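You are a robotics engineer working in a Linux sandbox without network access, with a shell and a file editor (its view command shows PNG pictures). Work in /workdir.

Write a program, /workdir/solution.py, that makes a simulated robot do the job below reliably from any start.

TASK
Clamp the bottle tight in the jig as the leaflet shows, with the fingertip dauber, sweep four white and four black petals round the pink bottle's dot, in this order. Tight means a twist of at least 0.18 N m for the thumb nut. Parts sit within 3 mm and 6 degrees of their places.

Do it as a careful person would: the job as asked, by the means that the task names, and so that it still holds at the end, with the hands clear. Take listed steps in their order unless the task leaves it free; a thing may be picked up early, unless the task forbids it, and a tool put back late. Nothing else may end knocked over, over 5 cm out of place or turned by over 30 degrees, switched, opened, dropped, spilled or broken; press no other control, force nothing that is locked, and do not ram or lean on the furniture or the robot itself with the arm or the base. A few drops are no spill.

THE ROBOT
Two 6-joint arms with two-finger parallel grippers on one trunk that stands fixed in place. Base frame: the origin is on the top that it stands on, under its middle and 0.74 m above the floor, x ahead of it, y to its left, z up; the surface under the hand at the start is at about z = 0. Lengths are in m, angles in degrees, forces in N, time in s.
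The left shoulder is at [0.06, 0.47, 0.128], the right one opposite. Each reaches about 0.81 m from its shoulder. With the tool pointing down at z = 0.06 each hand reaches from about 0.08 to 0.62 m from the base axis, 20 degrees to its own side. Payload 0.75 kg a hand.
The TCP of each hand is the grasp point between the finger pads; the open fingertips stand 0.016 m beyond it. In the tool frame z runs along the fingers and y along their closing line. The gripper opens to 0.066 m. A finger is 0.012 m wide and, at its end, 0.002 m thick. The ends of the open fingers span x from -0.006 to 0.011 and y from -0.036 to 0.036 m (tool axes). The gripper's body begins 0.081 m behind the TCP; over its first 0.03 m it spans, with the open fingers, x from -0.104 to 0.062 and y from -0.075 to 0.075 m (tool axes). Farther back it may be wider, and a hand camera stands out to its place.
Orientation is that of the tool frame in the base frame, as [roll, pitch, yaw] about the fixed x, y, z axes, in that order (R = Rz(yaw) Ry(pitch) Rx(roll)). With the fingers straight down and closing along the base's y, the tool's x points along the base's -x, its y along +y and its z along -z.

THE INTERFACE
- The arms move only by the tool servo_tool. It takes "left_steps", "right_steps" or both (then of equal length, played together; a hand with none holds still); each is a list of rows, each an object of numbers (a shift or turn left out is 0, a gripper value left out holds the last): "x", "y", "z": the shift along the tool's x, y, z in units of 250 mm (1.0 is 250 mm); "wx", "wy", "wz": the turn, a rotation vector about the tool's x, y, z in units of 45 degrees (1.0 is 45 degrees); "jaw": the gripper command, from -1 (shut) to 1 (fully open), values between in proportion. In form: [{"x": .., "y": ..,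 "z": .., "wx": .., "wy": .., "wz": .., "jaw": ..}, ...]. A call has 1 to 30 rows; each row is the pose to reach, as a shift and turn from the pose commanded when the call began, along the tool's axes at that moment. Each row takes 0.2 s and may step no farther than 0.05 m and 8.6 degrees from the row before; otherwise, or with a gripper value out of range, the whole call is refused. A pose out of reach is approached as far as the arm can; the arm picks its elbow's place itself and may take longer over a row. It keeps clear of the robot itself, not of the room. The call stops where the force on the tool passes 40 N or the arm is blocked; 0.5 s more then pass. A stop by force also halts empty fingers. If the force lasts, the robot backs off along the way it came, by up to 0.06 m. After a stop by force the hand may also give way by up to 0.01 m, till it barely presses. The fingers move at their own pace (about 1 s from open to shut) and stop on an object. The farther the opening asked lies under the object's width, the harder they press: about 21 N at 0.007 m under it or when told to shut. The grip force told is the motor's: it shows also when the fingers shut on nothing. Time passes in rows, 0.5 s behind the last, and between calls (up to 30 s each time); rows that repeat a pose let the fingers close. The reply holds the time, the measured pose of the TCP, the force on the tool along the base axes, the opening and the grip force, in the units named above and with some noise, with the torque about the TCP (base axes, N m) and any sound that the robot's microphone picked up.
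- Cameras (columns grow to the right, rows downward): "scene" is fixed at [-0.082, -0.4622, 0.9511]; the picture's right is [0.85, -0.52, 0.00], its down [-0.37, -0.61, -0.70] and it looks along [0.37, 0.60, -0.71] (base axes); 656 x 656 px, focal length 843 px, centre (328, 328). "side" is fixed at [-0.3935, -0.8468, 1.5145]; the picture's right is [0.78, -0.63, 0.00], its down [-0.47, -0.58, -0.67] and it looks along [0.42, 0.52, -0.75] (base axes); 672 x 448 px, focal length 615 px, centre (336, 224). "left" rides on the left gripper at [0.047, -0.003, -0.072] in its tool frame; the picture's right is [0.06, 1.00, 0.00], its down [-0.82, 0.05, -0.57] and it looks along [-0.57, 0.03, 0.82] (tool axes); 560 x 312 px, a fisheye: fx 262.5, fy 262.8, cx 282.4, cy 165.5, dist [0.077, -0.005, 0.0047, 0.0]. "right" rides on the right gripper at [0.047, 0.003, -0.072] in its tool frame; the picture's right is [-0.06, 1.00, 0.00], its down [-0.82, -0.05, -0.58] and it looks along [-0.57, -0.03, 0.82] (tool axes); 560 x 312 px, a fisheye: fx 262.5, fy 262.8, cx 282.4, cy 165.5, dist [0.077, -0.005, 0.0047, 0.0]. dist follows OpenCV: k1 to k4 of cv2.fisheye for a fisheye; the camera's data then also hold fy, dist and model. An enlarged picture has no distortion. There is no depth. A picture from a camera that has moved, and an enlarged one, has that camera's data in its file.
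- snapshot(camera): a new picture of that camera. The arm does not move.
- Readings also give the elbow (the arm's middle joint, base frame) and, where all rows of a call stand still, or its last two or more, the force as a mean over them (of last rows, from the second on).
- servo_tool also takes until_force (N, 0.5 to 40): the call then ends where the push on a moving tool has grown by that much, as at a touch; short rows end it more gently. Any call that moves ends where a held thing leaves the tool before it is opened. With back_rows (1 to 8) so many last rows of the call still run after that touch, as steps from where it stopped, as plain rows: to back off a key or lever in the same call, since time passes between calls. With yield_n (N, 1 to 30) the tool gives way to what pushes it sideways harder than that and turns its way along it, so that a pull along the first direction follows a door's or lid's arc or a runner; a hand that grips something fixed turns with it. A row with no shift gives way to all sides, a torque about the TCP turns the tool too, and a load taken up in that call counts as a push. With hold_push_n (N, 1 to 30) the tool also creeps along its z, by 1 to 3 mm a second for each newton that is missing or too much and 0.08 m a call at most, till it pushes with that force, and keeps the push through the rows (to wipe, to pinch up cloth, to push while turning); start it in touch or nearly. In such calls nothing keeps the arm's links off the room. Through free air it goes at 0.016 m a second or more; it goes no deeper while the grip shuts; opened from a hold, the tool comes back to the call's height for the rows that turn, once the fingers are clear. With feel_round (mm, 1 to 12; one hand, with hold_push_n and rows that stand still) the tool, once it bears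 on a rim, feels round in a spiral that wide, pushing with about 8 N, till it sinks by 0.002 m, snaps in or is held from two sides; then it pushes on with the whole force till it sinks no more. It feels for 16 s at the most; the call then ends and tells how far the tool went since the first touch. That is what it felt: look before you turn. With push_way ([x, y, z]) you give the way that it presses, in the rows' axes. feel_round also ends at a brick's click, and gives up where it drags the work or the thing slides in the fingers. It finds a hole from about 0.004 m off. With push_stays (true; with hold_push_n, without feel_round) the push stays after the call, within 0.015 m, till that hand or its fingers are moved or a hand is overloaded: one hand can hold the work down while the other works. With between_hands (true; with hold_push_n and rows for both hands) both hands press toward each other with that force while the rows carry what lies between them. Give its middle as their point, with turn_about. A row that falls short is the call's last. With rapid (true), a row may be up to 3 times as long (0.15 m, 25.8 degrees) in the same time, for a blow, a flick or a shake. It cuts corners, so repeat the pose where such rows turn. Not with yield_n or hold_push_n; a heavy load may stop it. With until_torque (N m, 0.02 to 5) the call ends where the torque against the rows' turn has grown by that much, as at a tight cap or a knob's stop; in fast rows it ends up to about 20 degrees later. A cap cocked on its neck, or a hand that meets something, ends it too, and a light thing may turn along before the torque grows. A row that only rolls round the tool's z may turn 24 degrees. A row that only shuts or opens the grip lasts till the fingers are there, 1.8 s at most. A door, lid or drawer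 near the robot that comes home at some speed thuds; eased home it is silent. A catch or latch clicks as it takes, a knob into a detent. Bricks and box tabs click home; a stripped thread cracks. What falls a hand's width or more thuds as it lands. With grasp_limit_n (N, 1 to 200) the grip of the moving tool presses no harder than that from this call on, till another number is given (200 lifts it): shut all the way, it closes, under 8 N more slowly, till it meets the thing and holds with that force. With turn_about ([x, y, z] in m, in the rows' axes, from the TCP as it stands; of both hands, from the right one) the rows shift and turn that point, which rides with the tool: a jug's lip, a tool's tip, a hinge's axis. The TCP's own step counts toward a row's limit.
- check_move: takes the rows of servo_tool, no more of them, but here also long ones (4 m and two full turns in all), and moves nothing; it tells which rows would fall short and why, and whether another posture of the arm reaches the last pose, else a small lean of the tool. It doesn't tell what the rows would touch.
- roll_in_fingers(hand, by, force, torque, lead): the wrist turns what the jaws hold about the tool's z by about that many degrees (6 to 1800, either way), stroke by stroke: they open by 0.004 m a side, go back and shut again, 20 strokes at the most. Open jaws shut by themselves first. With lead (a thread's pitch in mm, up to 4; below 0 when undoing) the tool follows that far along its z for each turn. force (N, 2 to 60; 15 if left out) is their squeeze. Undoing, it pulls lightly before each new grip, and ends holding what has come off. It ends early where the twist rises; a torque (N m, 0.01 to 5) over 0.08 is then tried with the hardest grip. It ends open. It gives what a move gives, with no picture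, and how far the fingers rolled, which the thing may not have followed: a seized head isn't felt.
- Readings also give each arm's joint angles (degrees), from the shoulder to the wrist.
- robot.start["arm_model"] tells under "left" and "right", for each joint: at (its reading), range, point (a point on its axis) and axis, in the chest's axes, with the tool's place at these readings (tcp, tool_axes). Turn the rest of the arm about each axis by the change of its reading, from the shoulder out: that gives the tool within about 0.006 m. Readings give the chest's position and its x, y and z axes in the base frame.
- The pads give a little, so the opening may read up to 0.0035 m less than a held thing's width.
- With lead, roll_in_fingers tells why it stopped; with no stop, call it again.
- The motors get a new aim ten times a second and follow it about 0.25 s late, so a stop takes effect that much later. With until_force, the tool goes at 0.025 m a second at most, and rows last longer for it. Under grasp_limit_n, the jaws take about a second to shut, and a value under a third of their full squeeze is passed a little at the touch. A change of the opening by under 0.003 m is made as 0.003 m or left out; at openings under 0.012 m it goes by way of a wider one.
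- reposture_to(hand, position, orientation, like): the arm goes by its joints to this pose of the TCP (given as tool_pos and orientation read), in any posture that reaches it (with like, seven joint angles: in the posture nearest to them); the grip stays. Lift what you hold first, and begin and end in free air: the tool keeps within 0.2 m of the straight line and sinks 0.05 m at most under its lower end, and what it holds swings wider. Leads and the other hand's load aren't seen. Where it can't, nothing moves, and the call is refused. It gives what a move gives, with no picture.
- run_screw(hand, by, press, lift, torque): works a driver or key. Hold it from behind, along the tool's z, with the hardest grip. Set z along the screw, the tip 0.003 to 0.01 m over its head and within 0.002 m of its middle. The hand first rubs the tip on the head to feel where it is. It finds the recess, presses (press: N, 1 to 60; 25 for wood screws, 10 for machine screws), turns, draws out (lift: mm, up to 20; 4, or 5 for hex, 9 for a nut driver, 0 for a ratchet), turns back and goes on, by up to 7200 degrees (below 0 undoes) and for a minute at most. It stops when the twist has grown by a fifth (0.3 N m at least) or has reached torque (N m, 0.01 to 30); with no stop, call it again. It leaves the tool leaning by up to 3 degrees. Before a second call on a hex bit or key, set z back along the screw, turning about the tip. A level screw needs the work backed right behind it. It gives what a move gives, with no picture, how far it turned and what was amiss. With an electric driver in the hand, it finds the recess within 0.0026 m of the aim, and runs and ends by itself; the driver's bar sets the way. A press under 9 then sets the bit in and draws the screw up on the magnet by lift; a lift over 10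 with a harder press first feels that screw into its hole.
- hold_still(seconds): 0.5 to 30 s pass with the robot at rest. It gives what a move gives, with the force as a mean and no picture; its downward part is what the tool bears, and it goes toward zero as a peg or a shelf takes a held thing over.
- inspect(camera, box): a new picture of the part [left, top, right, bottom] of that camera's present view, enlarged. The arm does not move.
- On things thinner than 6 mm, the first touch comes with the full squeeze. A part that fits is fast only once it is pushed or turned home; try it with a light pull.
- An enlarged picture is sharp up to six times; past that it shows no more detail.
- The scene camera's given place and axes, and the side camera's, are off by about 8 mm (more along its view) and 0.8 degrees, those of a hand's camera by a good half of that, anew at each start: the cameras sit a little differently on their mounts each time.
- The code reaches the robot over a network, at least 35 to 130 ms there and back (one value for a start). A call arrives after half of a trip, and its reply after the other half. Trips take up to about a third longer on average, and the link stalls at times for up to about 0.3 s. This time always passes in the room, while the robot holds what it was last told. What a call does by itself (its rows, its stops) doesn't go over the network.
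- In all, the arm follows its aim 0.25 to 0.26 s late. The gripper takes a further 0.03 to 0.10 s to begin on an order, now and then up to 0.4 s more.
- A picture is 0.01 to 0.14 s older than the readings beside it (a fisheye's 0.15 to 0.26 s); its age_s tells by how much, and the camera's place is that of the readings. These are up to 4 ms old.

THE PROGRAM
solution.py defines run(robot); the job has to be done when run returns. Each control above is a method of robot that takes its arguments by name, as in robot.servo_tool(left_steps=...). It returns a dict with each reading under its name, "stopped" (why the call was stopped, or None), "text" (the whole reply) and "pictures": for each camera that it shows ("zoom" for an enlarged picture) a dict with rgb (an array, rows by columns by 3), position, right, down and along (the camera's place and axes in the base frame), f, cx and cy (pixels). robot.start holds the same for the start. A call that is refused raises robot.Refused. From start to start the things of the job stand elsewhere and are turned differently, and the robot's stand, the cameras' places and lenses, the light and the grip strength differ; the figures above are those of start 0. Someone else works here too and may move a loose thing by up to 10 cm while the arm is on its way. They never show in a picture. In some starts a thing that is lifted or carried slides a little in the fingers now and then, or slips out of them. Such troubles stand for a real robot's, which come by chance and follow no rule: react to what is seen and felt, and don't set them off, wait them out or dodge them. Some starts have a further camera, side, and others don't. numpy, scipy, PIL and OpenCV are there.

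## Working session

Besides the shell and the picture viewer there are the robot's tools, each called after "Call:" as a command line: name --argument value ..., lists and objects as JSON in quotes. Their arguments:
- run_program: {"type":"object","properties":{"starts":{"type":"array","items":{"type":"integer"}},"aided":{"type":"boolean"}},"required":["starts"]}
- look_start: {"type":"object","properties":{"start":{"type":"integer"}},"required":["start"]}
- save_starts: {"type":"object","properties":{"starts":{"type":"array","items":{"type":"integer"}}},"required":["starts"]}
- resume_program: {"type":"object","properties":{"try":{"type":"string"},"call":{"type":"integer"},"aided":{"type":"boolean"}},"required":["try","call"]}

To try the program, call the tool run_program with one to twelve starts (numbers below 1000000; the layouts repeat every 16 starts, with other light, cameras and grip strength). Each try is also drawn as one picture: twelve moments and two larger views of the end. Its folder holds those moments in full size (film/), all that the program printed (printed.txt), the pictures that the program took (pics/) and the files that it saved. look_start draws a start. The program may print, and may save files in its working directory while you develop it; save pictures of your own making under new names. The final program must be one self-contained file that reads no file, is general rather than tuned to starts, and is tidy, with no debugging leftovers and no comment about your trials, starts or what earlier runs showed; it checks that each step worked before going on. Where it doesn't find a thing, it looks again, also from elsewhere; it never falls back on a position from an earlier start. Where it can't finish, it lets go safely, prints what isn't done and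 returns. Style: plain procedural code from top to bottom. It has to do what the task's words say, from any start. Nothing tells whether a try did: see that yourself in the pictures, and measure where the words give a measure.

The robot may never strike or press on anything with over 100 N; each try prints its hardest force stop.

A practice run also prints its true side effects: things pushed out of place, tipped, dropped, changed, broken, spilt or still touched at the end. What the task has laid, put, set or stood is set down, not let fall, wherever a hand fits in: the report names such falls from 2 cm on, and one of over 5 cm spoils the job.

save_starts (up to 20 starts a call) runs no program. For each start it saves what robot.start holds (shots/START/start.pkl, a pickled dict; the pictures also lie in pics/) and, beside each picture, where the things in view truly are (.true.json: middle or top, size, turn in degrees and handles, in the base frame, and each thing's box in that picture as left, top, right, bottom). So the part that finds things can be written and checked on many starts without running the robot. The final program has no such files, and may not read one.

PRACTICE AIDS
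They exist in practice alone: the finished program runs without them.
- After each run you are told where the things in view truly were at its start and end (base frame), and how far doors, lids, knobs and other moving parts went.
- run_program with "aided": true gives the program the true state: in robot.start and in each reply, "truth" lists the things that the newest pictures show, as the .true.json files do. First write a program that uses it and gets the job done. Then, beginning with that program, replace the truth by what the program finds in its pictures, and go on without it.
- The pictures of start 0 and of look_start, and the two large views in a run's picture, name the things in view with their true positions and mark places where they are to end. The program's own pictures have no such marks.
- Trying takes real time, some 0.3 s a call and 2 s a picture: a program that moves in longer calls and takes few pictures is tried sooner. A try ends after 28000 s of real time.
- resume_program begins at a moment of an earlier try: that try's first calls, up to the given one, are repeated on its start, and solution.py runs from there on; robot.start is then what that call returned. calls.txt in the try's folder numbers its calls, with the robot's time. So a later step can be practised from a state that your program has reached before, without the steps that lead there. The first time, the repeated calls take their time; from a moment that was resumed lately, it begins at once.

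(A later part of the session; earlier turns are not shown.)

```bash
cd /workdir && ls && python3 tools/strip.py /tmp/final.py; awk 'length>120{print FNR": "length": "$0}' /tmp/final.py | head -80; wc -l /tmp/final.py
```

```text
__pycache__
build.sh
dev.py
dev_hooks.py
dev_vis.py
last.sh
mont.py
pics
runs
shots
solution.py
src
start0
step.sh
sum.sh
tools
zs.py
shadows x in shift
shadows z in shift
shadows z in rectangle
shadows x in ring
shadows z in ring
shadows x in plate_edges
shadows z in plate_edges
shadows x in block
shadows z in block
shadows x in slab
shadows z in slab
shadows x in jig_shape
shadows x in stop_shape
shadows z in stop_shape
shadows x in rest_shape
shadows x in bar_shape
shadows ends in bottle_shape
shadows x in holder_shape
shadows x in project
shadows z in project
shadows ends in hidden
shadows x in finger_solids
shadows z in finger_solids
shadows x in finger_edges
shadows z in finger_edges
shadows tilt in sight_part
shadows z in level
shadows x in find_walls
shadows z in find_walls
shadows tilt in find_posture
shadows z in find_parts
shadows x in find_paints
shadows x in grip_pose
shadows z in grip_pose
shadows x in righting_grips
shadows z in righting_grips
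shadows x in plan_grasp
shadows z in plan_grasp
shadows tilt in laid
shadows tilt in lay_bottle
shadows x in run
2324 lines; longest 139 over 130: 8
202: 124:     return shape([ring(0, 0, *each) for each in rings], [turned((0, 0, 0), (0, 0, 1), profile) for profile in (disc, boss)],
263: 125: SADDLE = kind("saddle", saddle_shape(), (ANY, (-9, -0.3), (-9, -0.13)), ((24, 25, 0, 12), (32, 33, 0, 12), (-24, 25, 0, 12)),
514: 127:         return agreement(view, edge_maps(view, slack), inv(camera) @ tries, edges) - 0.002 * ((away @ precision) * away).sum(1)
522: 123:     return {"shape": form, "pose": T, "guess": T, "doubt": A @ np.diag(spread(np.array(mm), np.array(degrees)) ** 2) @ A.T}
617: 122:                 bent[:, joint] += sag * (np.cross(middle - points[:, joint], [0, 0, -9.8 * mass]) * axes[:, joint]).sum(1)
665: 121:     """For rows of joint angles, how far they are beyond a safe range (degrees) or reach (mm); below zero within both."""
754: 123:     sections = (((8.9, -1), (0, 2), 15.5), ((20, -21), (5, 26), -39), ((26, -28), (6, 34), -52), ((20, -28), (8, 34), -80))
800: 127:     hand = (own if cargo is None else np.concatenate([own, cargo])) @ true[:, :3, :3].transpose(0, 2, 1) + true[:, None, :3, 3]
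974: 133:     guesses = [placed(arm["load"]["shape"], TIPS @ turn("y", swivel) @ inv(TIPS) @ arm["grip"], mm, degrees, inv(arm["grip"]) @ TIPS)
985: 126:     """Finds a part near where it was last seen: tilted as it was or, with askew, perhaps not. Returns whether it is there."""
1013: 124:     return sample(image, pixels), in_frame(view, pixels) & (unit(points)[..., 2] > 0.4) & (sample(view["open"], pixels) > 0)
1031: 129:     maps = sum(edge_maps({"image": image}, 1) * shown for image, shown in laid_out) / (sum(shown for _, shown in laid_out) + 0.3)
1059: 123:     jig, lens, rng, views = room["jig"], prepare(arm["robot"].start["pictures"][arm["side"]]), np.random.default_rng(0), []
1064: 132:         tool = pose(tool[:3, 3]) @ turn("z", bearing) @ turn("y", rng.uniform(-15, 10)) @ turn("z", -bearing) @ pose(R=tool[:3, :3])
1122: 125:     return np.clip(0.5 + np.minimum(view["tones"] - low, high - view["tones"]) / np.float32([0.2, 0.06, 0.06]), 0, 1).min(-1)
1128: 125:     The neck rest, unlike broad shadows on the wood, is darker than what lies round it. The bottle may be burnt out to white.
1132: 127:         return image * np.clip(cv2.morphologyEx(view["tones"][..., 0], cv2.MORPH_BLACKHAT, np.ones((71, 71))) / 0.15 - 1, 0, 1)
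1149: 125:     """The robot's trunk, and, from where the wood ends in something pale, the wall at the left and the cards at the back."""
1156: 126:     solids.append(solid([(x, y, z) for x, z in ((70, -10), (70, 90), (0, 400), (-300, -10), (-300, 400)) for y in (-70, 70)]))
1170: 121:     """Fits a standing thing's edges in each view that shows it, and takes their middle. Returns how many views agree."""
1216: 128:     """The merit and the pose of a part near a spot: its present one, or a posture whose edges and colour suit the views better.
1226: 125:         return [visible_edges(view, view["camera"], placed(sort["shape"], T), view["blockers"] + blockers) for view in views]
1229: 128:         agreeing = sum(len(seen) * (agreement(view, strengths, inv(view["camera"]) @ tries, seen[::1 + len(seen) // 60]) - 0.45)
1237: 136:         seeds = np.array([climb(spot @ turn("z", yaw), np.diag(spread(np.array([size / 6, size / 6, rise]), np.array([0, 0, 17])) ** 2),
1262: 122:         evidence = table * np.max([cv2.GaussianBlur(layer, (0, 0), 1.5) - cv2.GaussianBlur(layer, (0, 0), size / CELL + 3)
1277: 125:         table &= ~covers(part, level(0), 0.005) & (np.hypot(MAP_X - MAP_X[cell], MAP_Y - MAP_Y[cell]) > max(0.015, size / 3))
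1339: 121:     """The tool in the frame of a part that it holds; unless it is turned across, its camera is on the part's +x side."""
1363: 122:     """A cost for the hand's lean and for nearing the table: the farther behind the fingertips, the more room it wants."""
1370: 124:     """The cost of setting a part down out of this grip, and the posture to set it in: the nearer to upright, the better."""
1383: 122:         tips = turn("z", yaw) @ shift(x * MM, 0, z * MM) @ closing_lines[axis] @ turn("z", side) @ turn("y", pitch) @ DOWN
1388: 128:                 cost = awkwardness(lying @ grip, width + SPARE) + best_posture(sort, grip, width + SPARE)[0] + sight + 6 - depth
1398: 132:             cramped = max(crampedness(arm, room, things, part["pose"] @ grip @ shift(z=back), width + SPARE) for back in (0, -0.03))
1441: 136:     others = [other for other in obstacles(arm, room, *parts) if "kind" in other and other["kind"]["grips"] and not other.get("fitted")]
1450: 130:     """Brings the open hand over one of these parts, or one in their way. Returns it, the grip and the width that it closes on."""
1468: 127:         if points[:, 2].min() > (0.02 if arm["load"] else 0.11) and distance_to(obstacles(arm, room), points[None])[0] > 0.006:
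1566: 133:     cloud = np.concatenate([carry(posture, sort["skin"])] + [carry(T, hand_skin(opening)[::6]) for T in (tool, posture @ next_grip)])
1570: 133:         cost = sum(crampedness(arm, room, things, spots[k] @ T, opening) for T in (tool, tool @ shift(z=-0.06), posture @ next_grip))
1641: 123:     """Whether a part that is so far off its place sits in it; the limits leave a margin for what the camera may be off."""
1676: 124:     """Puts a part of a sort on its seat in the jig, unless it is there already, and sees that it sits. Returns the part."""
1750: 127:     path = [laid(jig, 20 - 11 * s ** 1.5) @ grip_pose(*pinch, pitch + (18 - pitch) * s, CORNER) for s in np.linspace(0, 1, 20)]
1836: 128:     """Opens the fingers round a nut on its stud, turns the wrist back to this angle well over the bar, and takes hold again."""
1998: 127:     return carry(dot, np.stack([along + 0 * angle, (BODY + above) * np.sin(angle), (BODY + above) * np.cos(angle) - BODY], -1))
2118: 124:     """The bottle's side round a dot, in cells of half a millimetre: distances along and across, tones and what is shown."""
2124: 126:     """The dot's frame, from the darkest spot on the bottle within reach (along, across) of a guess; None if there is none."""
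2127: 139:     dark = (cv2.GaussianBlur(light, (0, 0), 14) - cv2.GaussianBlur(light, (0, 0), 4)) * (cv2.erode(np.uint8(shown), np.ones((25, 25))) > 0)
2174: 128:     """A shift of the tip's aim. The camera is unsure of the tip's distance; the heights of earlier touches make up for that."""
2323 /tmp/final.py
```

```bash
cd /workdir && sed -n 1,620p /tmp/final.py
```

```text
from functools import cache
from heapq import heappop, heappush
from itertools import product

import cv2
import numpy as np
from scipy.ndimage import grey_opening, median_filter
from scipy.optimize import least_squares
from scipy.spatial import ConvexHull
from scipy.spatial.transform import Rotation

MM = 0.001
DEG = np.pi / 180


# ---------------------------------------------------------------- poses (4 x 4 matrices)

def pose(p=(0, 0, 0), R=np.eye(3)):
    T = np.eye(4)
    T[:3, :3], T[:3, 3] = R, p
    return T


def shift(x=0.0, y=0.0, z=0.0):
    return pose((x, y, z))


def turn(axis, degrees):
    return pose(R=Rotation.from_euler(axis, degrees, degrees=True).as_matrix())


def inv(T):
    return pose(-T[:3, :3].T @ T[:3, 3], T[:3, :3].T)


def carry(T, points):
    return np.asarray(points) @ T[:3, :3].T + T[:3, 3]


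def from_vector(v):
    return pose(v[:3], Rotation.from_rotvec(v[3:]).as_matrix())


def to_vector(T):
    return np.r_[T[:3, 3], Rotation.from_matrix(T[:3, :3]).as_rotvec()]


def unit(v):
    return v / np.maximum(np.linalg.norm(v, axis=-1, keepdims=True), 1e-12)


def heading(T):
    return np.arctan2(T[1, 0], T[0, 0]) / DEG


def lean_of(T):
    """The angle between a frame's z and straight down."""
    return np.arccos(np.clip(-T[2, 2], -1, 1)) / DEG


def wrap(degrees):
    return (degrees + 180) % 360 - 180


def spread(mm, degrees):
    """Six standard deviations of a pose, from millimetres and degrees (one figure or three each)."""
    return np.r_[np.ones(3) * mm * MM, np.ones(3) * degrees * DEG]


# ---------------------------------------------------------------- shapes (built from millimetres)

def stroke(a, b, pitch=2.0):
    """Points along a straight edge, each with the edge's direction."""
    a, b = np.array(a, float), np.array(b, float)
    length = np.linalg.norm(b - a)
    trim = min(1.0 / length, 0.3)
    s = np.linspace(trim, 1 - trim, max(1, int(length / pitch)))[:, None]
    return np.c_[(a + s * (b - a)) * MM, np.tile((b - a) / length, (len(s), 1))]


def polygon(corners, pitch=2.0):
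    return np.concatenate([stroke(a, b, pitch) for a, b in zip(corners, np.roll(corners, -1, 0))])


def rectangle(y, width, depth, z, pitch=2.0):
    return polygon([(a * width / 2, y + b * depth / 2, z) for a, b in ((1, 1), (-1, 1), (-1, -1), (1, -1))], pitch)


def ring(x, y, z, radius, count=24):
    a = np.arange(count) * 2 * np.pi / count
    return np.c_[np.c_[x + radius * np.cos(a), y + radius * np.sin(a), z + 0 * a] * MM, -np.sin(a), np.cos(a), 0 * a]


def plate_edges(profile, thickness, smooth=()):
    """Edges of an upright plate with this (x, z) profile; smooth corners have no edge across."""
    half = thickness / 2
    faces = [polygon([(x, y, z) for x, z in profile]) for y in (half, -half)]
    return faces + [stroke((x, -half, z), (x, half, z), 1.0) for k, (x, z) in enumerate(profile) if k not in smooth]


def solid(points, grow=-0.25):
    """The points' convex hull: its face planes, moved outward by grow, and its corners."""
    hull = ConvexHull(np.array(points, float))
    planes = np.unique(np.round(hull.equations, 5), axis=0)
    return {"planes": np.c_[planes[:, :3], (planes[:, 3] - grow) * MM], "corners": hull.points[hull.vertices] * MM}


def block(xs, ys, zs, grow=-0.25):
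    return solid([(x, y, z) for x in xs for y in ys for z in zs], grow)


def slab(profile, thickness):
    return solid([(x, y, z) for x, z in profile for y in (thickness / 2, -thickness / 2)])


def turned(origin, axis, profile, grow=-0.4):
    """The convex solid of a (length, radius) profile turned round an axis."""
    u = np.array([0, 1.0, 0])
    v = np.cross(axis, u)
    return solid([np.array(origin) + s * np.array(axis) + r * (u * np.cos(a) + v * np.sin(a))
                  for s, r in profile for a in np.arange(12) * np.pi / 6], grow)


def lathe(origin, axis, profile, pitch=2.0):
    """Samples of a (length, radius) profile, from which a round part's contour is worked out."""
    lengths, radii = np.array(profile, float).T
    s = np.arange(lengths[0] + 0.5, lengths[-1], pitch)
    slope = np.interp(s + 0.5, lengths, radii) - np.interp(s - 0.5, lengths, radii)
    return np.array(origin) * MM, np.array(axis, float), s * MM, np.interp(s, lengths, radii) * MM, slope


def shape(edges, solids, lathes=(), tint=None):
    return {"edges": np.concatenate([np.zeros((0, 6))] + list(edges)), "solids": solids, "lathes": lathes, "tint": tint}


def skin(solids, pitch):
    """Points spread over the surface of solids, about pitch millimetres apart."""
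    points = []
    for body in solids:
        for a, b, c in body["corners"][ConvexHull(body["corners"]).simplices]:
            count = int(max(np.linalg.norm(side) for side in (a - b, b - c, c - a)) / (pitch * MM)) + 2
            u, v = np.triu_indices(count)
            points.append(a + np.outer(u, b - a) / (count - 1) + np.outer(count - 1 - v, c - a) / (count - 1))
    points = np.concatenate([body["corners"] for body in solids] + points)
    return points[np.unique(np.round(points / (0.8 * pitch * MM)), axis=0, return_index=True)[1]]


# ---------------------------------------------------------------- the things of the job

PLATE, SLOT_FLOOR = 18.0, 6.0        # heights in the jig, whose y runs toward the bottle's neck
SHANK_TOP, STUD_TOP = 102.0, 123.0   # a stud's shank fits the parts' holes closely, its threaded end loosely
RACK_FLOOR = 4.0                     # the height at which parts stand in their rack
# A tint is a set of weights for the logarithms of red, green and blue, and the least sum that counts.
TEAL, RED = ((-1, 0.5, 0.5), 0.08), ((1, -1, 0), 0.42)
YELLOW, PINK = ((0.3, 0.7, -1), 0.58), ((0.3, -1, 0.7), 0.0)
STUDS = ((36, 90), (-36, 90))
SLOTS = ((-105, 81), (-15, 81), (-154, 51), (154, 51))
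BOTTLE_PROFILE = ((-145, 22), (-142, 28), (-137, 31.3), (-130, 33.4), (-120, 35.1), (-100, 35.8), (-15, 35.8),
                  (-5, 35.4), (5, 33.6), (15, 30.1), (25, 26.3), (35, 23.3), (45, 21.5), (70, 19.3), (100, 16.4),
                  (117, 13.8), (145, 13.3))


def jig_shape():
    edges = [rectangle(0, 110, 350, PLATE, 4), rectangle(0, 110, 350, 0, 8)]
    edges += [rectangle(y, length, 13, PLATE) for y, length in SLOTS] + [ring(x, y, STUD_TOP, 3, 12) for x, y in STUDS]
    studs = [turned((x, y, 0), (0, 0, 1), ((PLATE, 4), (STUD_TOP - 1, 4))) for x, y in STUDS]
    return shape(edges, [block((-55, 55), (-175, 175), (0, PLATE))] + studs,
                 [lathe((x, y, 0), (0, 0, 1), ((PLATE + 4, 4), (STUD_TOP - 2, 4))) for x, y in STUDS])


def saddle_shape():
    profile = [(-40, 0), (40, 0), (40, 45.5), (30, 45.5), (0, 15.5), (-30, 45.5), (-40, 45.5)]
    halves = [slab([(-side, 0), (40 * side, 0), (40 * side, 45.5), (30 * side, 45.5), (-side, 14.5)], 12)
              for side in (1, -1)]
    return shape(plate_edges(profile, 11.8), halves, tint=TEAL)


def stop_shape():
    arc = [(14 + 11 * np.cos(a), 67 + 11 * np.sin(a)) for a in np.linspace(0, np.pi / 2, 4)]
    profile = [(-25, 0), (25, 0)] + arc + [(-x, z) for x, z in arc[::-1]]
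    corners = [lathe((x, 0, 67), (0, 1, 0), ((-5.5, 11), (5.5, 11)), 0.7) for x in (14, -14)]
    return shape(plate_edges(profile, 11.8, smooth=range(2, 10)), [slab(profile, 12)], corners, RED)


def rest_shape():
    profile = [(-48, 0), (48, 0), (48, 74), (20, 74), (20, 35.7), (-20, 35.7), (-20, 74), (-48, 74)]
    posts = [block((20 * side, 48 * side), (-10, 10), (0, 74)) for side in (1, -1)]
    return shape(plate_edges(profile, 19.8) + [ring(x, 0, 74, 4.8, 16) for x, _ in STUDS],
                 posts + [block((-22, 22), (-10, 10), (0, 35.7))])


def bar_shape():
    profile = [(-48, 0), (48, 0), (48, 14), (-48, 14)]
    return shape(plate_edges(profile, 19.8) + [ring(x, 0, 14, 4.8, 16) for x, _ in STUDS], [slab(profile, 20)],
                 tint=YELLOW)


def nut_shape():
    """A black disc on a brass boss."""
    disc, boss = ((5.5, 13.7), (16, 13.7), (17, 13.3)), ((0, 7.2), (5.5, 7.2))
    rings = ((17, 13.3, 36), (17, 4.2, 16), (5.5, 13.7, 36), (0, 7.2, 20), (0, 4.2, 16))
    return shape([ring(0, 0, *each) for each in rings], [turned((0, 0, 0), (0, 0, 1), profile) for profile in (disc, boss)],
                 [lathe((0, 0, 0), (0, 0, 1), profile[:2], 1.0) for profile in (disc, boss)])


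def bottle_shape():
    """The bottle lies with its middle at the origin and its neck toward -x."""
    pieces = [turned((0, 0, 0), (-1, 0, 0), BOTTLE_PROFILE[a:b], -0.8) for a, b in ((0, 10), (9, 12), (11, 17))]
    ends = [ring(0, 0, -s, r, 24)[:, [2, 0, 1, 5, 3, 4]] for s, r in ((-145, 22), (144, 12))]
    return shape(ends, pieces, [lathe((0, 0, 0), (-1, 0, 0), BOTTLE_PROFILE[:-1])], PINK)


def rack_shape():
    slots = ((-75, 83), (-25, 53), (25, 83), (75, 53))
    return shape([rectangle(0, 100, 200, 14, 3)] + [rectangle(y, length, 15, 14) for y, length in slots],
                 [block((-50, 50), (-100, 100), (0, 14))])


def dauber_shape():
    """The dauber stands on its tip."""
    foam = [(6 - 6 * np.cos(a), 6 * np.sin(a)) for a in np.linspace(0.05, np.pi / 2, 8)] + [(12, 6)]
    profiles = (foam, ((12, 8), (89, 8), (92, 6)))
    return shape([ring(0, 0, 12, 8, 36)], [turned((0, 0, 0), (0, 0, 1), profile, -0.25) for profile in profiles],
                 [lathe((0, 0, 0), (0, 0, 1), profile, 1.0) for profile in profiles])


def handle_shape():
    """What shows of the dauber above its block."""
    profile = ((32, 8), (89, 8), (92, 6))
    return shape([ring(0, 0, 92, 6.5)], [turned((0, 0, 0), (0, 0, 1), profile)], [lathe((0, 0, 0), (0, 0, 1), profile)])


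def holder_shape():
    uprights = [stroke((x, y, 0), (x, y, 34)) for x in (22.5, -22.5) for y in (22.5, -22.5)]
    return shape([rectangle(0, 45, 45, 34), rectangle(0, 45, 45, 0), ring(0, 0, 34, 9.1)] + uprights,
                 [block((-22.5, 22.5), (-22.5, 22.5), (0, 34))])


def kind(name, shape_of_part, colour, grips=(), height=0.0, falls=(), holds=()):
    """A sort of part.

    colour gives the ranges of its lightness, redness and yellowness, as logarithms and beside the table's wood.
    A grip is a place (x, z) on the part for the fingertips, the turn of their closing line from the
    part's y, and the width that they close on. height is that of the part's origin over the table.
    falls are the turns in which it may come to rest when it drops, the nearest to upright first, and holds are
    the grips for standing it up again: a place (x, z), the part's axis along the closing line, and the width.
    """
    points = skin(shape_of_part["solids"], 8)
    middle = pose(-(points.min(0) + points.max(0)) / 2)
    postures = [shift(z=-carry(fall @ middle, points)[:, 2].min()) @ fall @ middle for fall in falls]
    return {"name": name, "shape": shape_of_part, "skin": points, "colour": colour, "grips": grips, "holds": holds,
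            "postures": [shift(z=height * MM)] + postures}


def has_fallen(part):
    return lean_of(part["pose"]) < 160


ON_END, FLAT = turn("y", -90), turn("x", 90)
ANY = (-9, 9)
WOOD, PAPER = (ANY, (-0.07, 0.25), (-0.12, 0.2)), ((-0.45, 9), (-0.26, -0.07), (-0.31, -0.13))
WHITE, BLACK = ((0.15, 9), (-0.3, -0.07), (-0.4, -0.15)), ((-9, -0.8), (-0.3, -0.08), (-0.4, -0.17))
SADDLE = kind("saddle", saddle_shape(), (ANY, (-9, -0.3), (-9, -0.13)), ((24, 25, 0, 12), (32, 33, 0, 12), (-24, 25, 0, 12)),
              falls=(ON_END, FLAT), holds=((35, 23, "z", 46), (24, 22, "y", 12)))
STOP = kind("end stop", stop_shape(), (ANY, (0.32, 9), ANY), ((4, 42, 0, 12), (4, 60, 0, 12)),
            falls=(ON_END, FLAT), holds=((0, 48, "x", 50), (0, 48, "y", 12)))
REST = kind("neck rest", rest_shape(), ((-9, -0.25), (-0.08, 0.22), (-0.24, 0.12)),
            ((0, 26, 0, 20), (34, 60, 0, 20), (34, 60, 90, 28), (34, 60, -90, 28)),
            falls=(ON_END, FLAT), holds=((34, 58, "x", 28), (34, 50, "y", 20)))
BOTTLE = kind("bottle", bottle_shape(), ((-0.4, 9), (-0.13, 0.1), (-9, -0.29)), height=40)
BAR = kind("clamp bar", bar_shape(), (ANY, (-0.2, 0.2), (0.22, 9)), [(x, z, 0, 20) for x in (10, -10) for z in (5, 8)],
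           falls=(ON_END, FLAT), holds=((20, 7, "z", 14), (20, 7, "y", 20)))
NUT = kind("thumb nut", nut_shape(), ((-9, -0.2), (-0.27, -0.07), (-0.4, -0.14)), ((1, 6, 0, 28),),
           falls=[turn("y", -tilt) for tilt in (47, 90)], holds=((0, 10.5, "y", 28),))
HANDLE = kind("dauber", handle_shape(), (ANY, (-9, -0.22), (-0.08, 9)), height=4)
DAUBER = kind("dauber", dauber_shape(), HANDLE["colour"], height=4)
HOLDER = kind("dauber's block", holder_shape(), WOOD)

# ---------------------------------------------------------------- pictures and edge fitting

def prepare(picture):
    """A picture's lens data, with a smoothed copy in which edges count by their contrast."""
    view = dict(picture)
    view["image"] = cv2.GaussianBlur(np.log(picture["rgb"].astype(np.float32) + 20), (0, 0), 0.7)
    view["told"] = pose(picture["position"],
                        Rotation.from_matrix(np.c_[picture["right"], picture["down"], picture["along"]]).as_matrix())
    view["camera"], view["open"] = view["told"], np.ones(picture["rgb"].shape[:2], np.uint8)
    return view


def project(view, points):
    """Pixels of points given in the camera's frame."""
    x, y, z = points[..., 0], points[..., 1], points[..., 2]
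    if view.get("model") == "fisheye":
        r = np.maximum(np.hypot(x, y), 1e-9)
        angle = np.minimum(np.arctan2(r, z), 1.5)
        scale = angle * np.polyval(np.r_[view["dist"][::-1], 1], angle ** 2) / r
    else:
        scale = 1 / np.maximum(z, 1e-3)
    return np.stack([view["cx"] + view["f"] * x * scale, view["cy"] + view.get("fy", view["f"]) * y * scale], -1)


def in_frame(view, pixels, margin=3):
    rows, columns = view["rgb"].shape[:2]
    return ((pixels >= margin) & (pixels <= [columns - 1 - margin, rows - 1 - margin])).all(-1)


def sample(image, pixels):
    flat = pixels.reshape(len(pixels), -1, 2).astype(np.float32)
    values = cv2.remap(image, flat, None, cv2.INTER_LINEAR, borderMode=cv2.BORDER_REPLICATE)
    return values.reshape(pixels.shape[:-1] + image.shape[2:])


def hidden(eye, points, things):
    """Which points lie behind a solid of these things, seen from the eye."""
    covered = np.zeros(len(points), bool)
    for thing in things:
        back = inv(thing["pose"])
        start, ends = carry(back, eye), carry(back, points)
        for body in thing["shape"]["solids"]:
            planes = body["planes"]
            gap = planes[:, :3] @ start + planes[:, 3]
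            rate = (ends - start) @ planes[:, :3].T
            crossing = -gap / np.where(np.abs(rate) < 1e-12, 1e-12, rate)
            enter = np.where(rate < 0, crossing, 0).max(1)
            leave = np.where(rate >= 0, crossing, 1).min(1)
            covered |= enter < leave
    return covered


def outline(thing, eye):
    """Points and directions, in the thing's frame, of its edges and of its round parts' contours."""
    eye = carry(inv(thing["pose"]), eye)
    rows = [thing["shape"]["edges"]]
    for origin, axis, s, r, slope in thing["shape"]["lathes"]:
        along = (eye - origin) @ axis
        across = eye - origin - along * axis
        toward, aside = unit(across), np.cross(axis, unit(across))
        cosine = (r + slope * (along - s)) / max(np.linalg.norm(across), 1e-6)
        seen = np.abs(cosine) < 0.95
        for side in (1, -1):
            out = np.outer(cosine[seen], toward) + side * np.outer(np.sqrt(1 - cosine[seen] ** 2), aside)
            points = origin + np.outer(s[seen], axis) + r[seen, None] * out
            rows.append(np.c_[points, unit(np.cross(out - np.outer(slope[seen], axis), eye - points))])
    return np.concatenate(rows)


def traces(view, relative, edges):
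    """Pixels and unit normals of edge points; relative is their thing's pose in the camera's frame."""
    points = carry(relative, edges[:, :3])
    pixels = project(view, points)
    along = project(view, points + 1e-4 * edges[:, 3:] @ relative[:3, :3].T) - pixels
    return pixels, unit(along[:, ::-1] * [1, -1])


def visible_edges(view, camera, thing, blockers):
    edges = outline(thing, camera[:3, 3])
    points = carry(thing["pose"], edges[:, :3])
    sight = unit(points - camera[:3, 3])
    keep = in_frame(view, project(view, carry(inv(camera), points))) & (sight @ camera[:3, 2] > 0.3)
    keep &= np.abs((sight * (edges[:, 3:] @ thing["pose"][:3, :3].T)).sum(1)) < 0.995
    edges, points = edges[keep], points[keep]
    return edges[~hidden(camera[:3, 3], points, [thing] + [b for b in blockers if b is not thing])]


def tinted(colours, tint):
    """How surely, from 0 to 1, these logarithmic colours are of a tint."""
    return np.clip(0.5 + (colours @ np.float32(tint[0]) - tint[1]) / 0.12, 0, 1)


def nearest_steps(view, pixels, normals, reach, tint=None):
    """For each point, the distance along its normal to the likeliest colour step, and its strength.

    With a tint, steps that have it on one side are preferred.
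    """
    offsets = np.arange(-reach - 1.5, reach + 1.6, 0.5)
    tangents = normals[:, ::-1] * [1, -1]
    lines = pixels[:, None] + offsets[:, None] * normals[:, None]
    profile = sum(sample(view["image"], lines + k * tangents[:, None]) for k in (-2, -1, 0, 1, 2)) / 5
    slope = np.linalg.norm(profile[:, 4:] - profile[:, :-4], axis=-1)
    middle, before, after = slope[:, 1:-1], slope[:, :-2], slope[:, 2:]
    places = offsets[3:-3] + 0.25 * (after - before) / np.maximum(2 * middle - before - after, 1e-6)
    peaks = (middle >= before) & (middle > after)
    merit = np.where(peaks, np.sqrt(np.minimum(middle, 0.8)) * np.exp(-0.5 * (offsets[3:-3] / (0.8 * reach)) ** 2), 0)
    if tint:
        own = tinted(profile, tint)
        merit *= 0.25 + 0.75 * np.maximum(own[:, :-6], own[:, 6:])
    best = merit.argmax(1)[:, None]
    strength = np.take_along_axis(np.where(peaks, middle, 0), best, 1)[:, 0]
    return np.where(strength > 0, np.take_along_axis(places, best, 1)[:, 0], 0), strength


def edge_rates(view, relative, edges, normals):
    """How far the edge points move along their normals as their thing shifts and turns in its own frame."""
    points = carry(relative, edges[:, :3])
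    base = project(view, points)
    push = np.stack([((project(view, points + 1e-5 * axis) - base) * normals).sum(1) / 1e-5
                     for axis in relative[:3, :3].T], 1)
    return np.c_[push, np.cross(edges[:, :3], push)]


def transfer(T):
    """Carries a small shift and turn from the frame at T to the frame that T is given in."""
    A = np.zeros((6, 6))
    A[:3, :3] = A[3:, 3:] = T[:3, :3]
    A[:3, 3:] = np.cross(T[:3, 3], T[:3, :3].T).T
    return A


def fit(views, camera, things, blockers=(), doubt=None, reaches=(8, 5, 3, 2, 2)):
    """Moves the camera and the things until the things' edges lie on the pictures' colour steps.

    The views share one camera. doubt is the covariance of its pose (None: it is fixed); a thing's
    "doubt" tells how far it may be from its "guess". Each thing gets a new "pose", its "match"
    (the share of its edges that were found) and their "count". Returns the camera's pose.
    """
    first, size = camera, 6 * (len(things) + 1)
    finest = min(view["f"] for view in views)
    for reach in reaches:
        found = []
        for view in views:
            span = min(reach * (view["f"] / finest if reach > 2 else 1), 30)
            for k, thing in enumerate(things):
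                edges = visible_edges(view, camera, thing, list(things) + list(blockers))
                if len(edges):
                    pixels, normals = traces(view, inv(camera) @ thing["pose"], edges)
                    offsets, strength = nearest_steps(view, pixels, normals, span, thing["shape"]["tint"])
                    crowding = np.minimum(1, view["f"] / 400) if len(views) > 1 else 1
                    found.append((view, k, edges, normals, pixels + offsets[:, None] * normals,
                                  crowding * np.clip((strength - 0.04) / 0.15, 0, 1), span))
        for _ in range(3):
            H, g = np.zeros((size, size)), np.zeros(size)
            H[:6, :6] = np.linalg.inv(np.eye(6) * 1e-14 + (0 if doubt is None else doubt))
            g[:6] = -H[:6, :6] @ to_vector(inv(first) @ camera)
            for k, thing in enumerate(things):
                own = slice(6 * k + 6, 6 * k + 12)
                H[own, own] = np.linalg.inv(np.eye(6) * 1e-14 + thing["doubt"])
                g[own] = -H[own, own] @ to_vector(inv(thing["guess"]) @ thing["pose"])
                thing["count"], thing["hits"] = 0, 0
            for view, k, edges, normals, targets, trust, span in found:
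                relative = inv(camera) @ things[k]["pose"]
                miss = ((targets - project(view, carry(relative, edges[:, :3]))) * normals).sum(1)
                scale = max(0.35 * span, 0.7)
                weight = trust / (1 + (miss / scale) ** 2) ** 2 / (2 * scale) ** 2
                J = np.zeros((len(edges), size))
                J[:, 6 * k + 6:6 * k + 12] = edge_rates(view, relative, edges, normals)
                J[:, :6] = -J[:, 6 * k + 6:6 * k + 12] @ transfer(inv(relative))
                H += J.T @ (J * weight[:, None])
                g += J.T @ (weight * miss)
                things[k]["count"] += len(edges)
                things[k]["hits"] += ((trust > 0.1) & (np.abs(miss) < 1.2 + 0.0008 * view["f"])).sum()
            step = np.linalg.solve(H, g)
            camera = camera @ from_vector(step[:6])
            for k, thing in enumerate(things):
                thing["pose"] = thing["pose"] @ from_vector(step[6 * k + 6:6 * k + 12])
    for thing in things:
        thing["match"] = thing["hits"] / max(thing["count"], 1)
    views[0]["doubt"] = np.linalg.inv(H)[:6, :6]
    return camera


def edge_maps(view, slack):
    """For eight edge directions, how strong an edge of that direction lies within slack pixels."""
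    dx, dy = (cv2.Sobel(view["image"], cv2.CV_32F, *order) / 4 for order in ((1, 0), (0, 1)))
    total = np.sqrt((dx ** 2 + dy ** 2).sum(-1)) + 1e-6
    disc = cv2.getStructuringElement(cv2.MORPH_ELLIPSE, (2 * slack + 1, 2 * slack + 1))
    maps = []
    for angle in np.arange(8) * np.pi / 8:
        part = np.linalg.norm(dx * np.cos(angle) + dy * np.sin(angle), axis=-1) / total
        strength = (np.clip((total - 0.06) / 0.25, 0, 1) * part ** 10).astype(np.float32)
        maps.append(cv2.GaussianBlur(cv2.dilate(strength, disc), (0, 0), 0.5 * slack + 0.3))
    return np.stack(maps)


def agreement(view, maps, relatives, edges):
    """Mean edge strength under a thing's edges, for many poses of it in the camera's frame."""
    points = np.einsum("kij,nj->kni", relatives[:, :3, :3], edges[:, :3]) + relatives[:, None, :3, 3]
    pixels = project(view, points)
    along = project(view, points + 1e-3 * np.einsum("kij,nj->kni", relatives[:, :3, :3], edges[:, 3:])) - pixels
    bins = np.round(np.arctan2(-along[..., 0], along[..., 1]) * 8 / np.pi).astype(int) % 8
    inside = in_frame(view, pixels, 1)
    u, v = np.round(np.where(inside[..., None], pixels, 0)).astype(int).transpose(2, 0, 1)
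    return np.where(inside, maps[bins, v, u], 0.15).mean(1)


def scatter(T, covariance, count, rng):
    """Poses drawn at random round T, with this covariance in T's own frame."""
    steps = rng.multivariate_normal(np.zeros(6), covariance, count, method="eigh")
    moves = np.tile(np.eye(4), (count, 1, 1))
    moves[:, :3, :3], moves[:, :3, 3] = Rotation.from_rotvec(steps[:, 3:]).as_matrix(), steps[:, :3]
    return T @ moves


def climb(first, covariance, merit, count):
    """The pose of the highest merit round a first one, by ever narrower random tries; merit gets them and a slack."""
    rng, seeds = np.random.default_rng(0), first[None]
    for slack, narrowing in ((5, 1.1), (3, 0.35), (2, 0.15), (1, 0.06)):
        tries = np.concatenate([seeds] + [scatter(T, covariance * narrowing ** 2, count // len(seeds), rng)
                                          for T in seeds])
        seeds = tries[np.argsort(-merit(tries, slack))[:12]]
    return seeds[0]


def search(view, camera, thing, blockers, covariance, count=2500):
    """The pose of a thing that suits the picture's edges best, within a covariance round its pose."""
    edges = visible_edges(view, camera, thing, blockers)
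    if len(edges) < 10:
        return thing["pose"]
    edges, precision = edges[::1 + len(edges) // 160], np.linalg.inv(covariance + np.eye(6) * 1e-10)

    def merit(tries, slack):
        away = inv(thing["pose"]) @ tries
        away = np.c_[away[:, :3, 3], Rotation.from_matrix(away[:, :3, :3]).as_rotvec()]
        return agreement(view, edge_maps(view, slack), inv(camera) @ tries, edges) - 0.002 * ((away @ precision) * away).sum(1)

    return climb(thing["pose"], covariance, merit, count)


def placed(form, T, mm=0.0, degrees=0.0, pivot=np.eye(4)):
    """A thing of this form, believed to be at T within so many millimetres and degrees, in the axes of its pivot."""
    A = transfer(pivot)
    return {"shape": form, "pose": T, "guess": T, "doubt": A @ np.diag(spread(np.array(mm), np.array(degrees)) ** 2) @ A.T}


def tinge(view, camera, thing, blockers):
    """The share of a thing's edges that have its tint, if it has one, on either side."""
    edges, tint = visible_edges(view, camera, thing, blockers), thing["shape"]["tint"]
    if not tint or not len(edges):
        return 1.0
    pixels, normals = traces(view, inv(camera) @ thing["pose"], edges)
    return np.max([tinted(sample(view["image"], pixels + side * normals), tint) for side in (2, -2)], 0).mean()


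def locate(view, camera, guesses, blockers):
    """Searches a picture for a thing within ever wider doubts, until it is plainly found.

    Each guess is the thing with one such doubt. Returns the one whose fit explains the most edges.
    """
    best, most = guesses[0], 0
    for thing in guesses:
        wide = np.trace(thing["doubt"][3:, 3:]) > (9 * DEG) ** 2 or np.trace(thing["doubt"][:3, :3]) > (15 * MM) ** 2
        thing["pose"] = search(view, camera, thing, blockers, thing["doubt"], 4000 if wide else 1000)
        fit([view], camera, [thing], blockers, reaches=(4, 3, 2, 2))
        if thing["count"] <= 20 or tinge(view, camera, thing, blockers) < 0.4:
            thing["match"] = 0.0
        elif 2 * thing["hits"] - thing["count"] > 1.1 * most:
            best, most = thing, 2 * thing["hits"] - thing["count"]
        if best["match"] > 0.87:
            break
    return best

# ---------------------------------------------------------------- the arms

JOINTS = [0, 1, 3, 4, 5, 6]            # the third of the seven readings belongs to no joint
DOWN = pose(R=np.diag([-1.0, 1.0, -1.0]))
FULL_OPENING, EMPTY = 66.0, 6.0        # millimetres; fingers that shut further than EMPTY hold nothing
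WRIST_REACH = 0.597                    # from the shoulder, with the elbow still a little bent
TIPS = shift(3.9 * MM, 0, 15.5 * MM)   # the point between the fingertips, in the tool's frame
# What is unknown about an arm: six joint offsets (degrees), the sag of shoulder, elbow and
# wrist (degrees per N m), and the place of its foot beside the jig (mm).
ERROR_SPREAD = np.r_[2.0, 2.0, 2.0, 3.0, 3.0, 3.0, 0.2, 0.4, 1.0, 1.0, 20.0, 20.0, 1.0]


class Failed(Exception):
    """A step of the job could not be done."""


def new_arm(robot, side):
    first = robot.start
    arm = {"robot": robot, "side": side, "model": first["arm_model"][side], "errors": np.zeros(len(ERROR_SPREAD)),
           "error_doubt": np.diag(ERROR_SPREAD ** 2), "sightings": [], "fix": np.zeros(6), "load": None,
           "chest": pose(first["chest position"], np.array(first["chest axes"]).T)}
    note(arm, first)
    arm["mount"] = inv(arm["read"]) @ prepare(first["pictures"][side])["told"]
    arm["home"] = arm["angles"]
    arm["foot"] = carry(arm["chest"], arm["model"]["point"][0]) * [1, 1, 0]
    return arm


def note(arm, reply):
    side = arm["side"]
    arm["reply"] = reply
    arm["read"] = pose(reply[side + "_tool_pos"],
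                       Rotation.from_euler("xyz", reply[side + "_orientation"], degrees=True).as_matrix())
    arm["angles"] = np.array(reply[side + "_joint angles"])[JOINTS]
    arm["opening"] = reply[side + "_opening"] / MM
    arm["force"] = np.array(reply.get(side + "_mean force", reply[side + "_force"]))
    return reply


def forward(arm, angles):
    """Tool poses, joint axes and points on them, for rows of six joint angles."""
    model, angles = arm["model"], np.atleast_2d(angles)
    T = np.tile(arm["chest"], (len(angles), 1, 1))
    axes, points = [], []
    for column, k in enumerate(JOINTS):
        axis, point = unit(np.array(model["axis"][k])), np.array(model["point"][k])
        axes.append(T[:, :3, :3] @ axis)
        points.append(T[:, :3, :3] @ point + T[:, :3, 3])
        step = np.tile(np.eye(4), (len(angles), 1, 1))
        step[:, :3, :3] = Rotation.from_rotvec(np.outer(angles[:, column] - model["at"][k], axis) * DEG).as_matrix()
        step[:, :3, 3] = point - step[:, :3, :3] @ point
        T = T @ step
    tool = pose(model["tcp"], Rotation.from_matrix(np.array(model["tool_axes"]).T).as_matrix())
    return T @ tool, np.stack(axes, 1), np.stack(points, 1)


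def warp(arm, angles, errors):
    """Transforms from the tool's pose as read to its true pose, for rows of joint angles."""
    tools, axes, points = forward(arm, angles)
    hand = tools[:, :3, :3] @ [-0.015, 0, -0.11] + tools[:, :3, 3]
    masses = ((0.8, (points[:, 1] + points[:, 2]) / 2, 1), (0.9, (points[:, 2] + points[:, 4]) / 2, 2), (0.75, hand, 4))
    bent = np.atleast_2d(angles) + errors[:6]
    for joint, sag in zip((1, 2, 3, 4), errors[6:10]):
        for mass, middle, last in masses:
            if joint <= last:
                bent[:, joint] += sag * (np.cross(middle - points[:, joint], [0, 0, -9.8 * mass]) * axes[:, joint]).sum(1)
    return pose(errors[10:] * MM) @ forward(arm, bent)[0] @ np.linalg.inv(tools)
```

```bash
cd /workdir && cat build.sh tools/strip.py tools/ed.py sum.sh; wc -l src/*
```

```text
#!/bin/bash
# build.sh main.py : development build
cat src/[a-y]_*.py dev_hooks.py "$@" > solution.py && python3 -m py_compile solution.py
"""Derives the tidy program from src and reports leftovers."""
import ast,glob,re,sys,builtins
text=''.join(open(f).read() for f in sorted(glob.glob('/workdir/src/[a-y]_*.py')))
out=[]
for line in text.split('\n'):
    if line.rstrip().endswith('# debug') or re.match(r'\s*(debug|keep|record|truth|mark|finish|STATE\.update)\(',line) or line.strip() in('robot = Counter(robot)','finally:'): continue
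    out.append(line)
text='\n'.join(out)
open(sys.argv[1],'w').write(text)
tree=ast.parse(text)
loads={n.id for n in ast.walk(tree) if isinstance(n,ast.Name) and isinstance(n.ctx,ast.Load)}
top=set()
for n in tree.body:
    names=[n.name] if isinstance(n,ast.FunctionDef) else [a.asname or a.name for a in n.names] if isinstance(n,(ast.Import,ast.ImportFrom)) else [n.name] if isinstance(n,ast.ClassDef) else [m.id for m in ast.walk(n) if isinstance(m,ast.Name) and isinstance(m.ctx,ast.Store)]
    for x in names:
        top.add(x)
        if x not in loads and x!='run': print('unused top',x)
for f in [n for n in tree.body if isinstance(n,ast.FunctionDef)]:
    ld={n.id for n in ast.walk(f) if isinstance(n,ast.Name) and isinstance(n.ctx,ast.Load)}
    st={n.id for n in ast.walk(f) if isinstance(n,ast.Name) and isinstance(n.ctx,ast.Store)}|{a.arg for n in ast.walk(f) if isinstance(n,ast.arguments) for a in n.args+[x for x in(n.vararg,n.kwarg) if x]}|{n.name for n in ast.walk(f) if isinstance(n,(ast.FunctionDef,ast.ExceptHandler)) and n is not f and n.name}
    for x in st-ld-{'_'}: print('unused',x,'in',f.name)
    for x in ld-st-top-set(dir(builtins)): print('undefined',x,'in',f.name)
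    for x in st&top: print('shadows',x,'in',f.name)
    # defaults never overridden
    calls=[c for c in ast.walk(tree) if isinstance(c,ast.Call) and isinstance(c.func,ast.Name) and c.func.id==f.name]
    for k,a in enumerate(f.args.args):
        if k>=len(f.args.args)-len(f.args.defaults) and calls and not any(len(c.args)>k or any(isinstance(x,ast.Starred) for x in c.args) or any(w.arg==a.arg for w in c.keywords) for c in calls): print('never passed',a.arg,'of',f.name)
print(len(out),'lines; longest',max(map(len,out)),'over 130:',sum(len(l)>130 for l in out))
class Ed:
    def __init__(s,p): s.p='/workdir/src/'+p;s.s=open(s.p).read()
    def rep(s,a,b,new):
        i=s.s.index(a);s.s=s.s[:i]+new+(s.s[s.s.index(b,i+1):] if b else '');s.save()
    def sub(s,a,b):
        assert s.s.count(a)==1,(s.s.count(a),a)
        s.s=s.s.replace(a,b);s.save()
    def add(s,t): s.s+=t;s.save()
    def save(s): open(s.p,'w').write(s.s)
#!/bin/bash
# sum.sh run : steps and troubles of each start
for d in $(ls -d runs/$1_start* | sort -t t -k3 -n); do echo "## $d"; awk '/^=====/{s=$2" "$3" "$4" "$5" "$6" "$7" "$8" "$9" "$10" "$11; sub(/attempt/,"a",s); last=$0} /^Trouble|^Stopped|^The bottle|^FAILED/{print "  ["s"] "$0} END{print "  "last}' $d/log.txt | cut -c1-200; tail -3 $d/printed.txt; done
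    68 src/a_geom.py
   209 src/b_shapes.py
   275 src/c_vision.py
   196 src/d_arm.py
   144 src/e_plan.py
   117 src/f_look.py
    95 src/g_find.py
   240 src/g_survey.py
   505 src/h_handle.py
    93 src/i_nuts.py
   311 src/j_paint.py
   133 src/k_main.py
  2386 total
```

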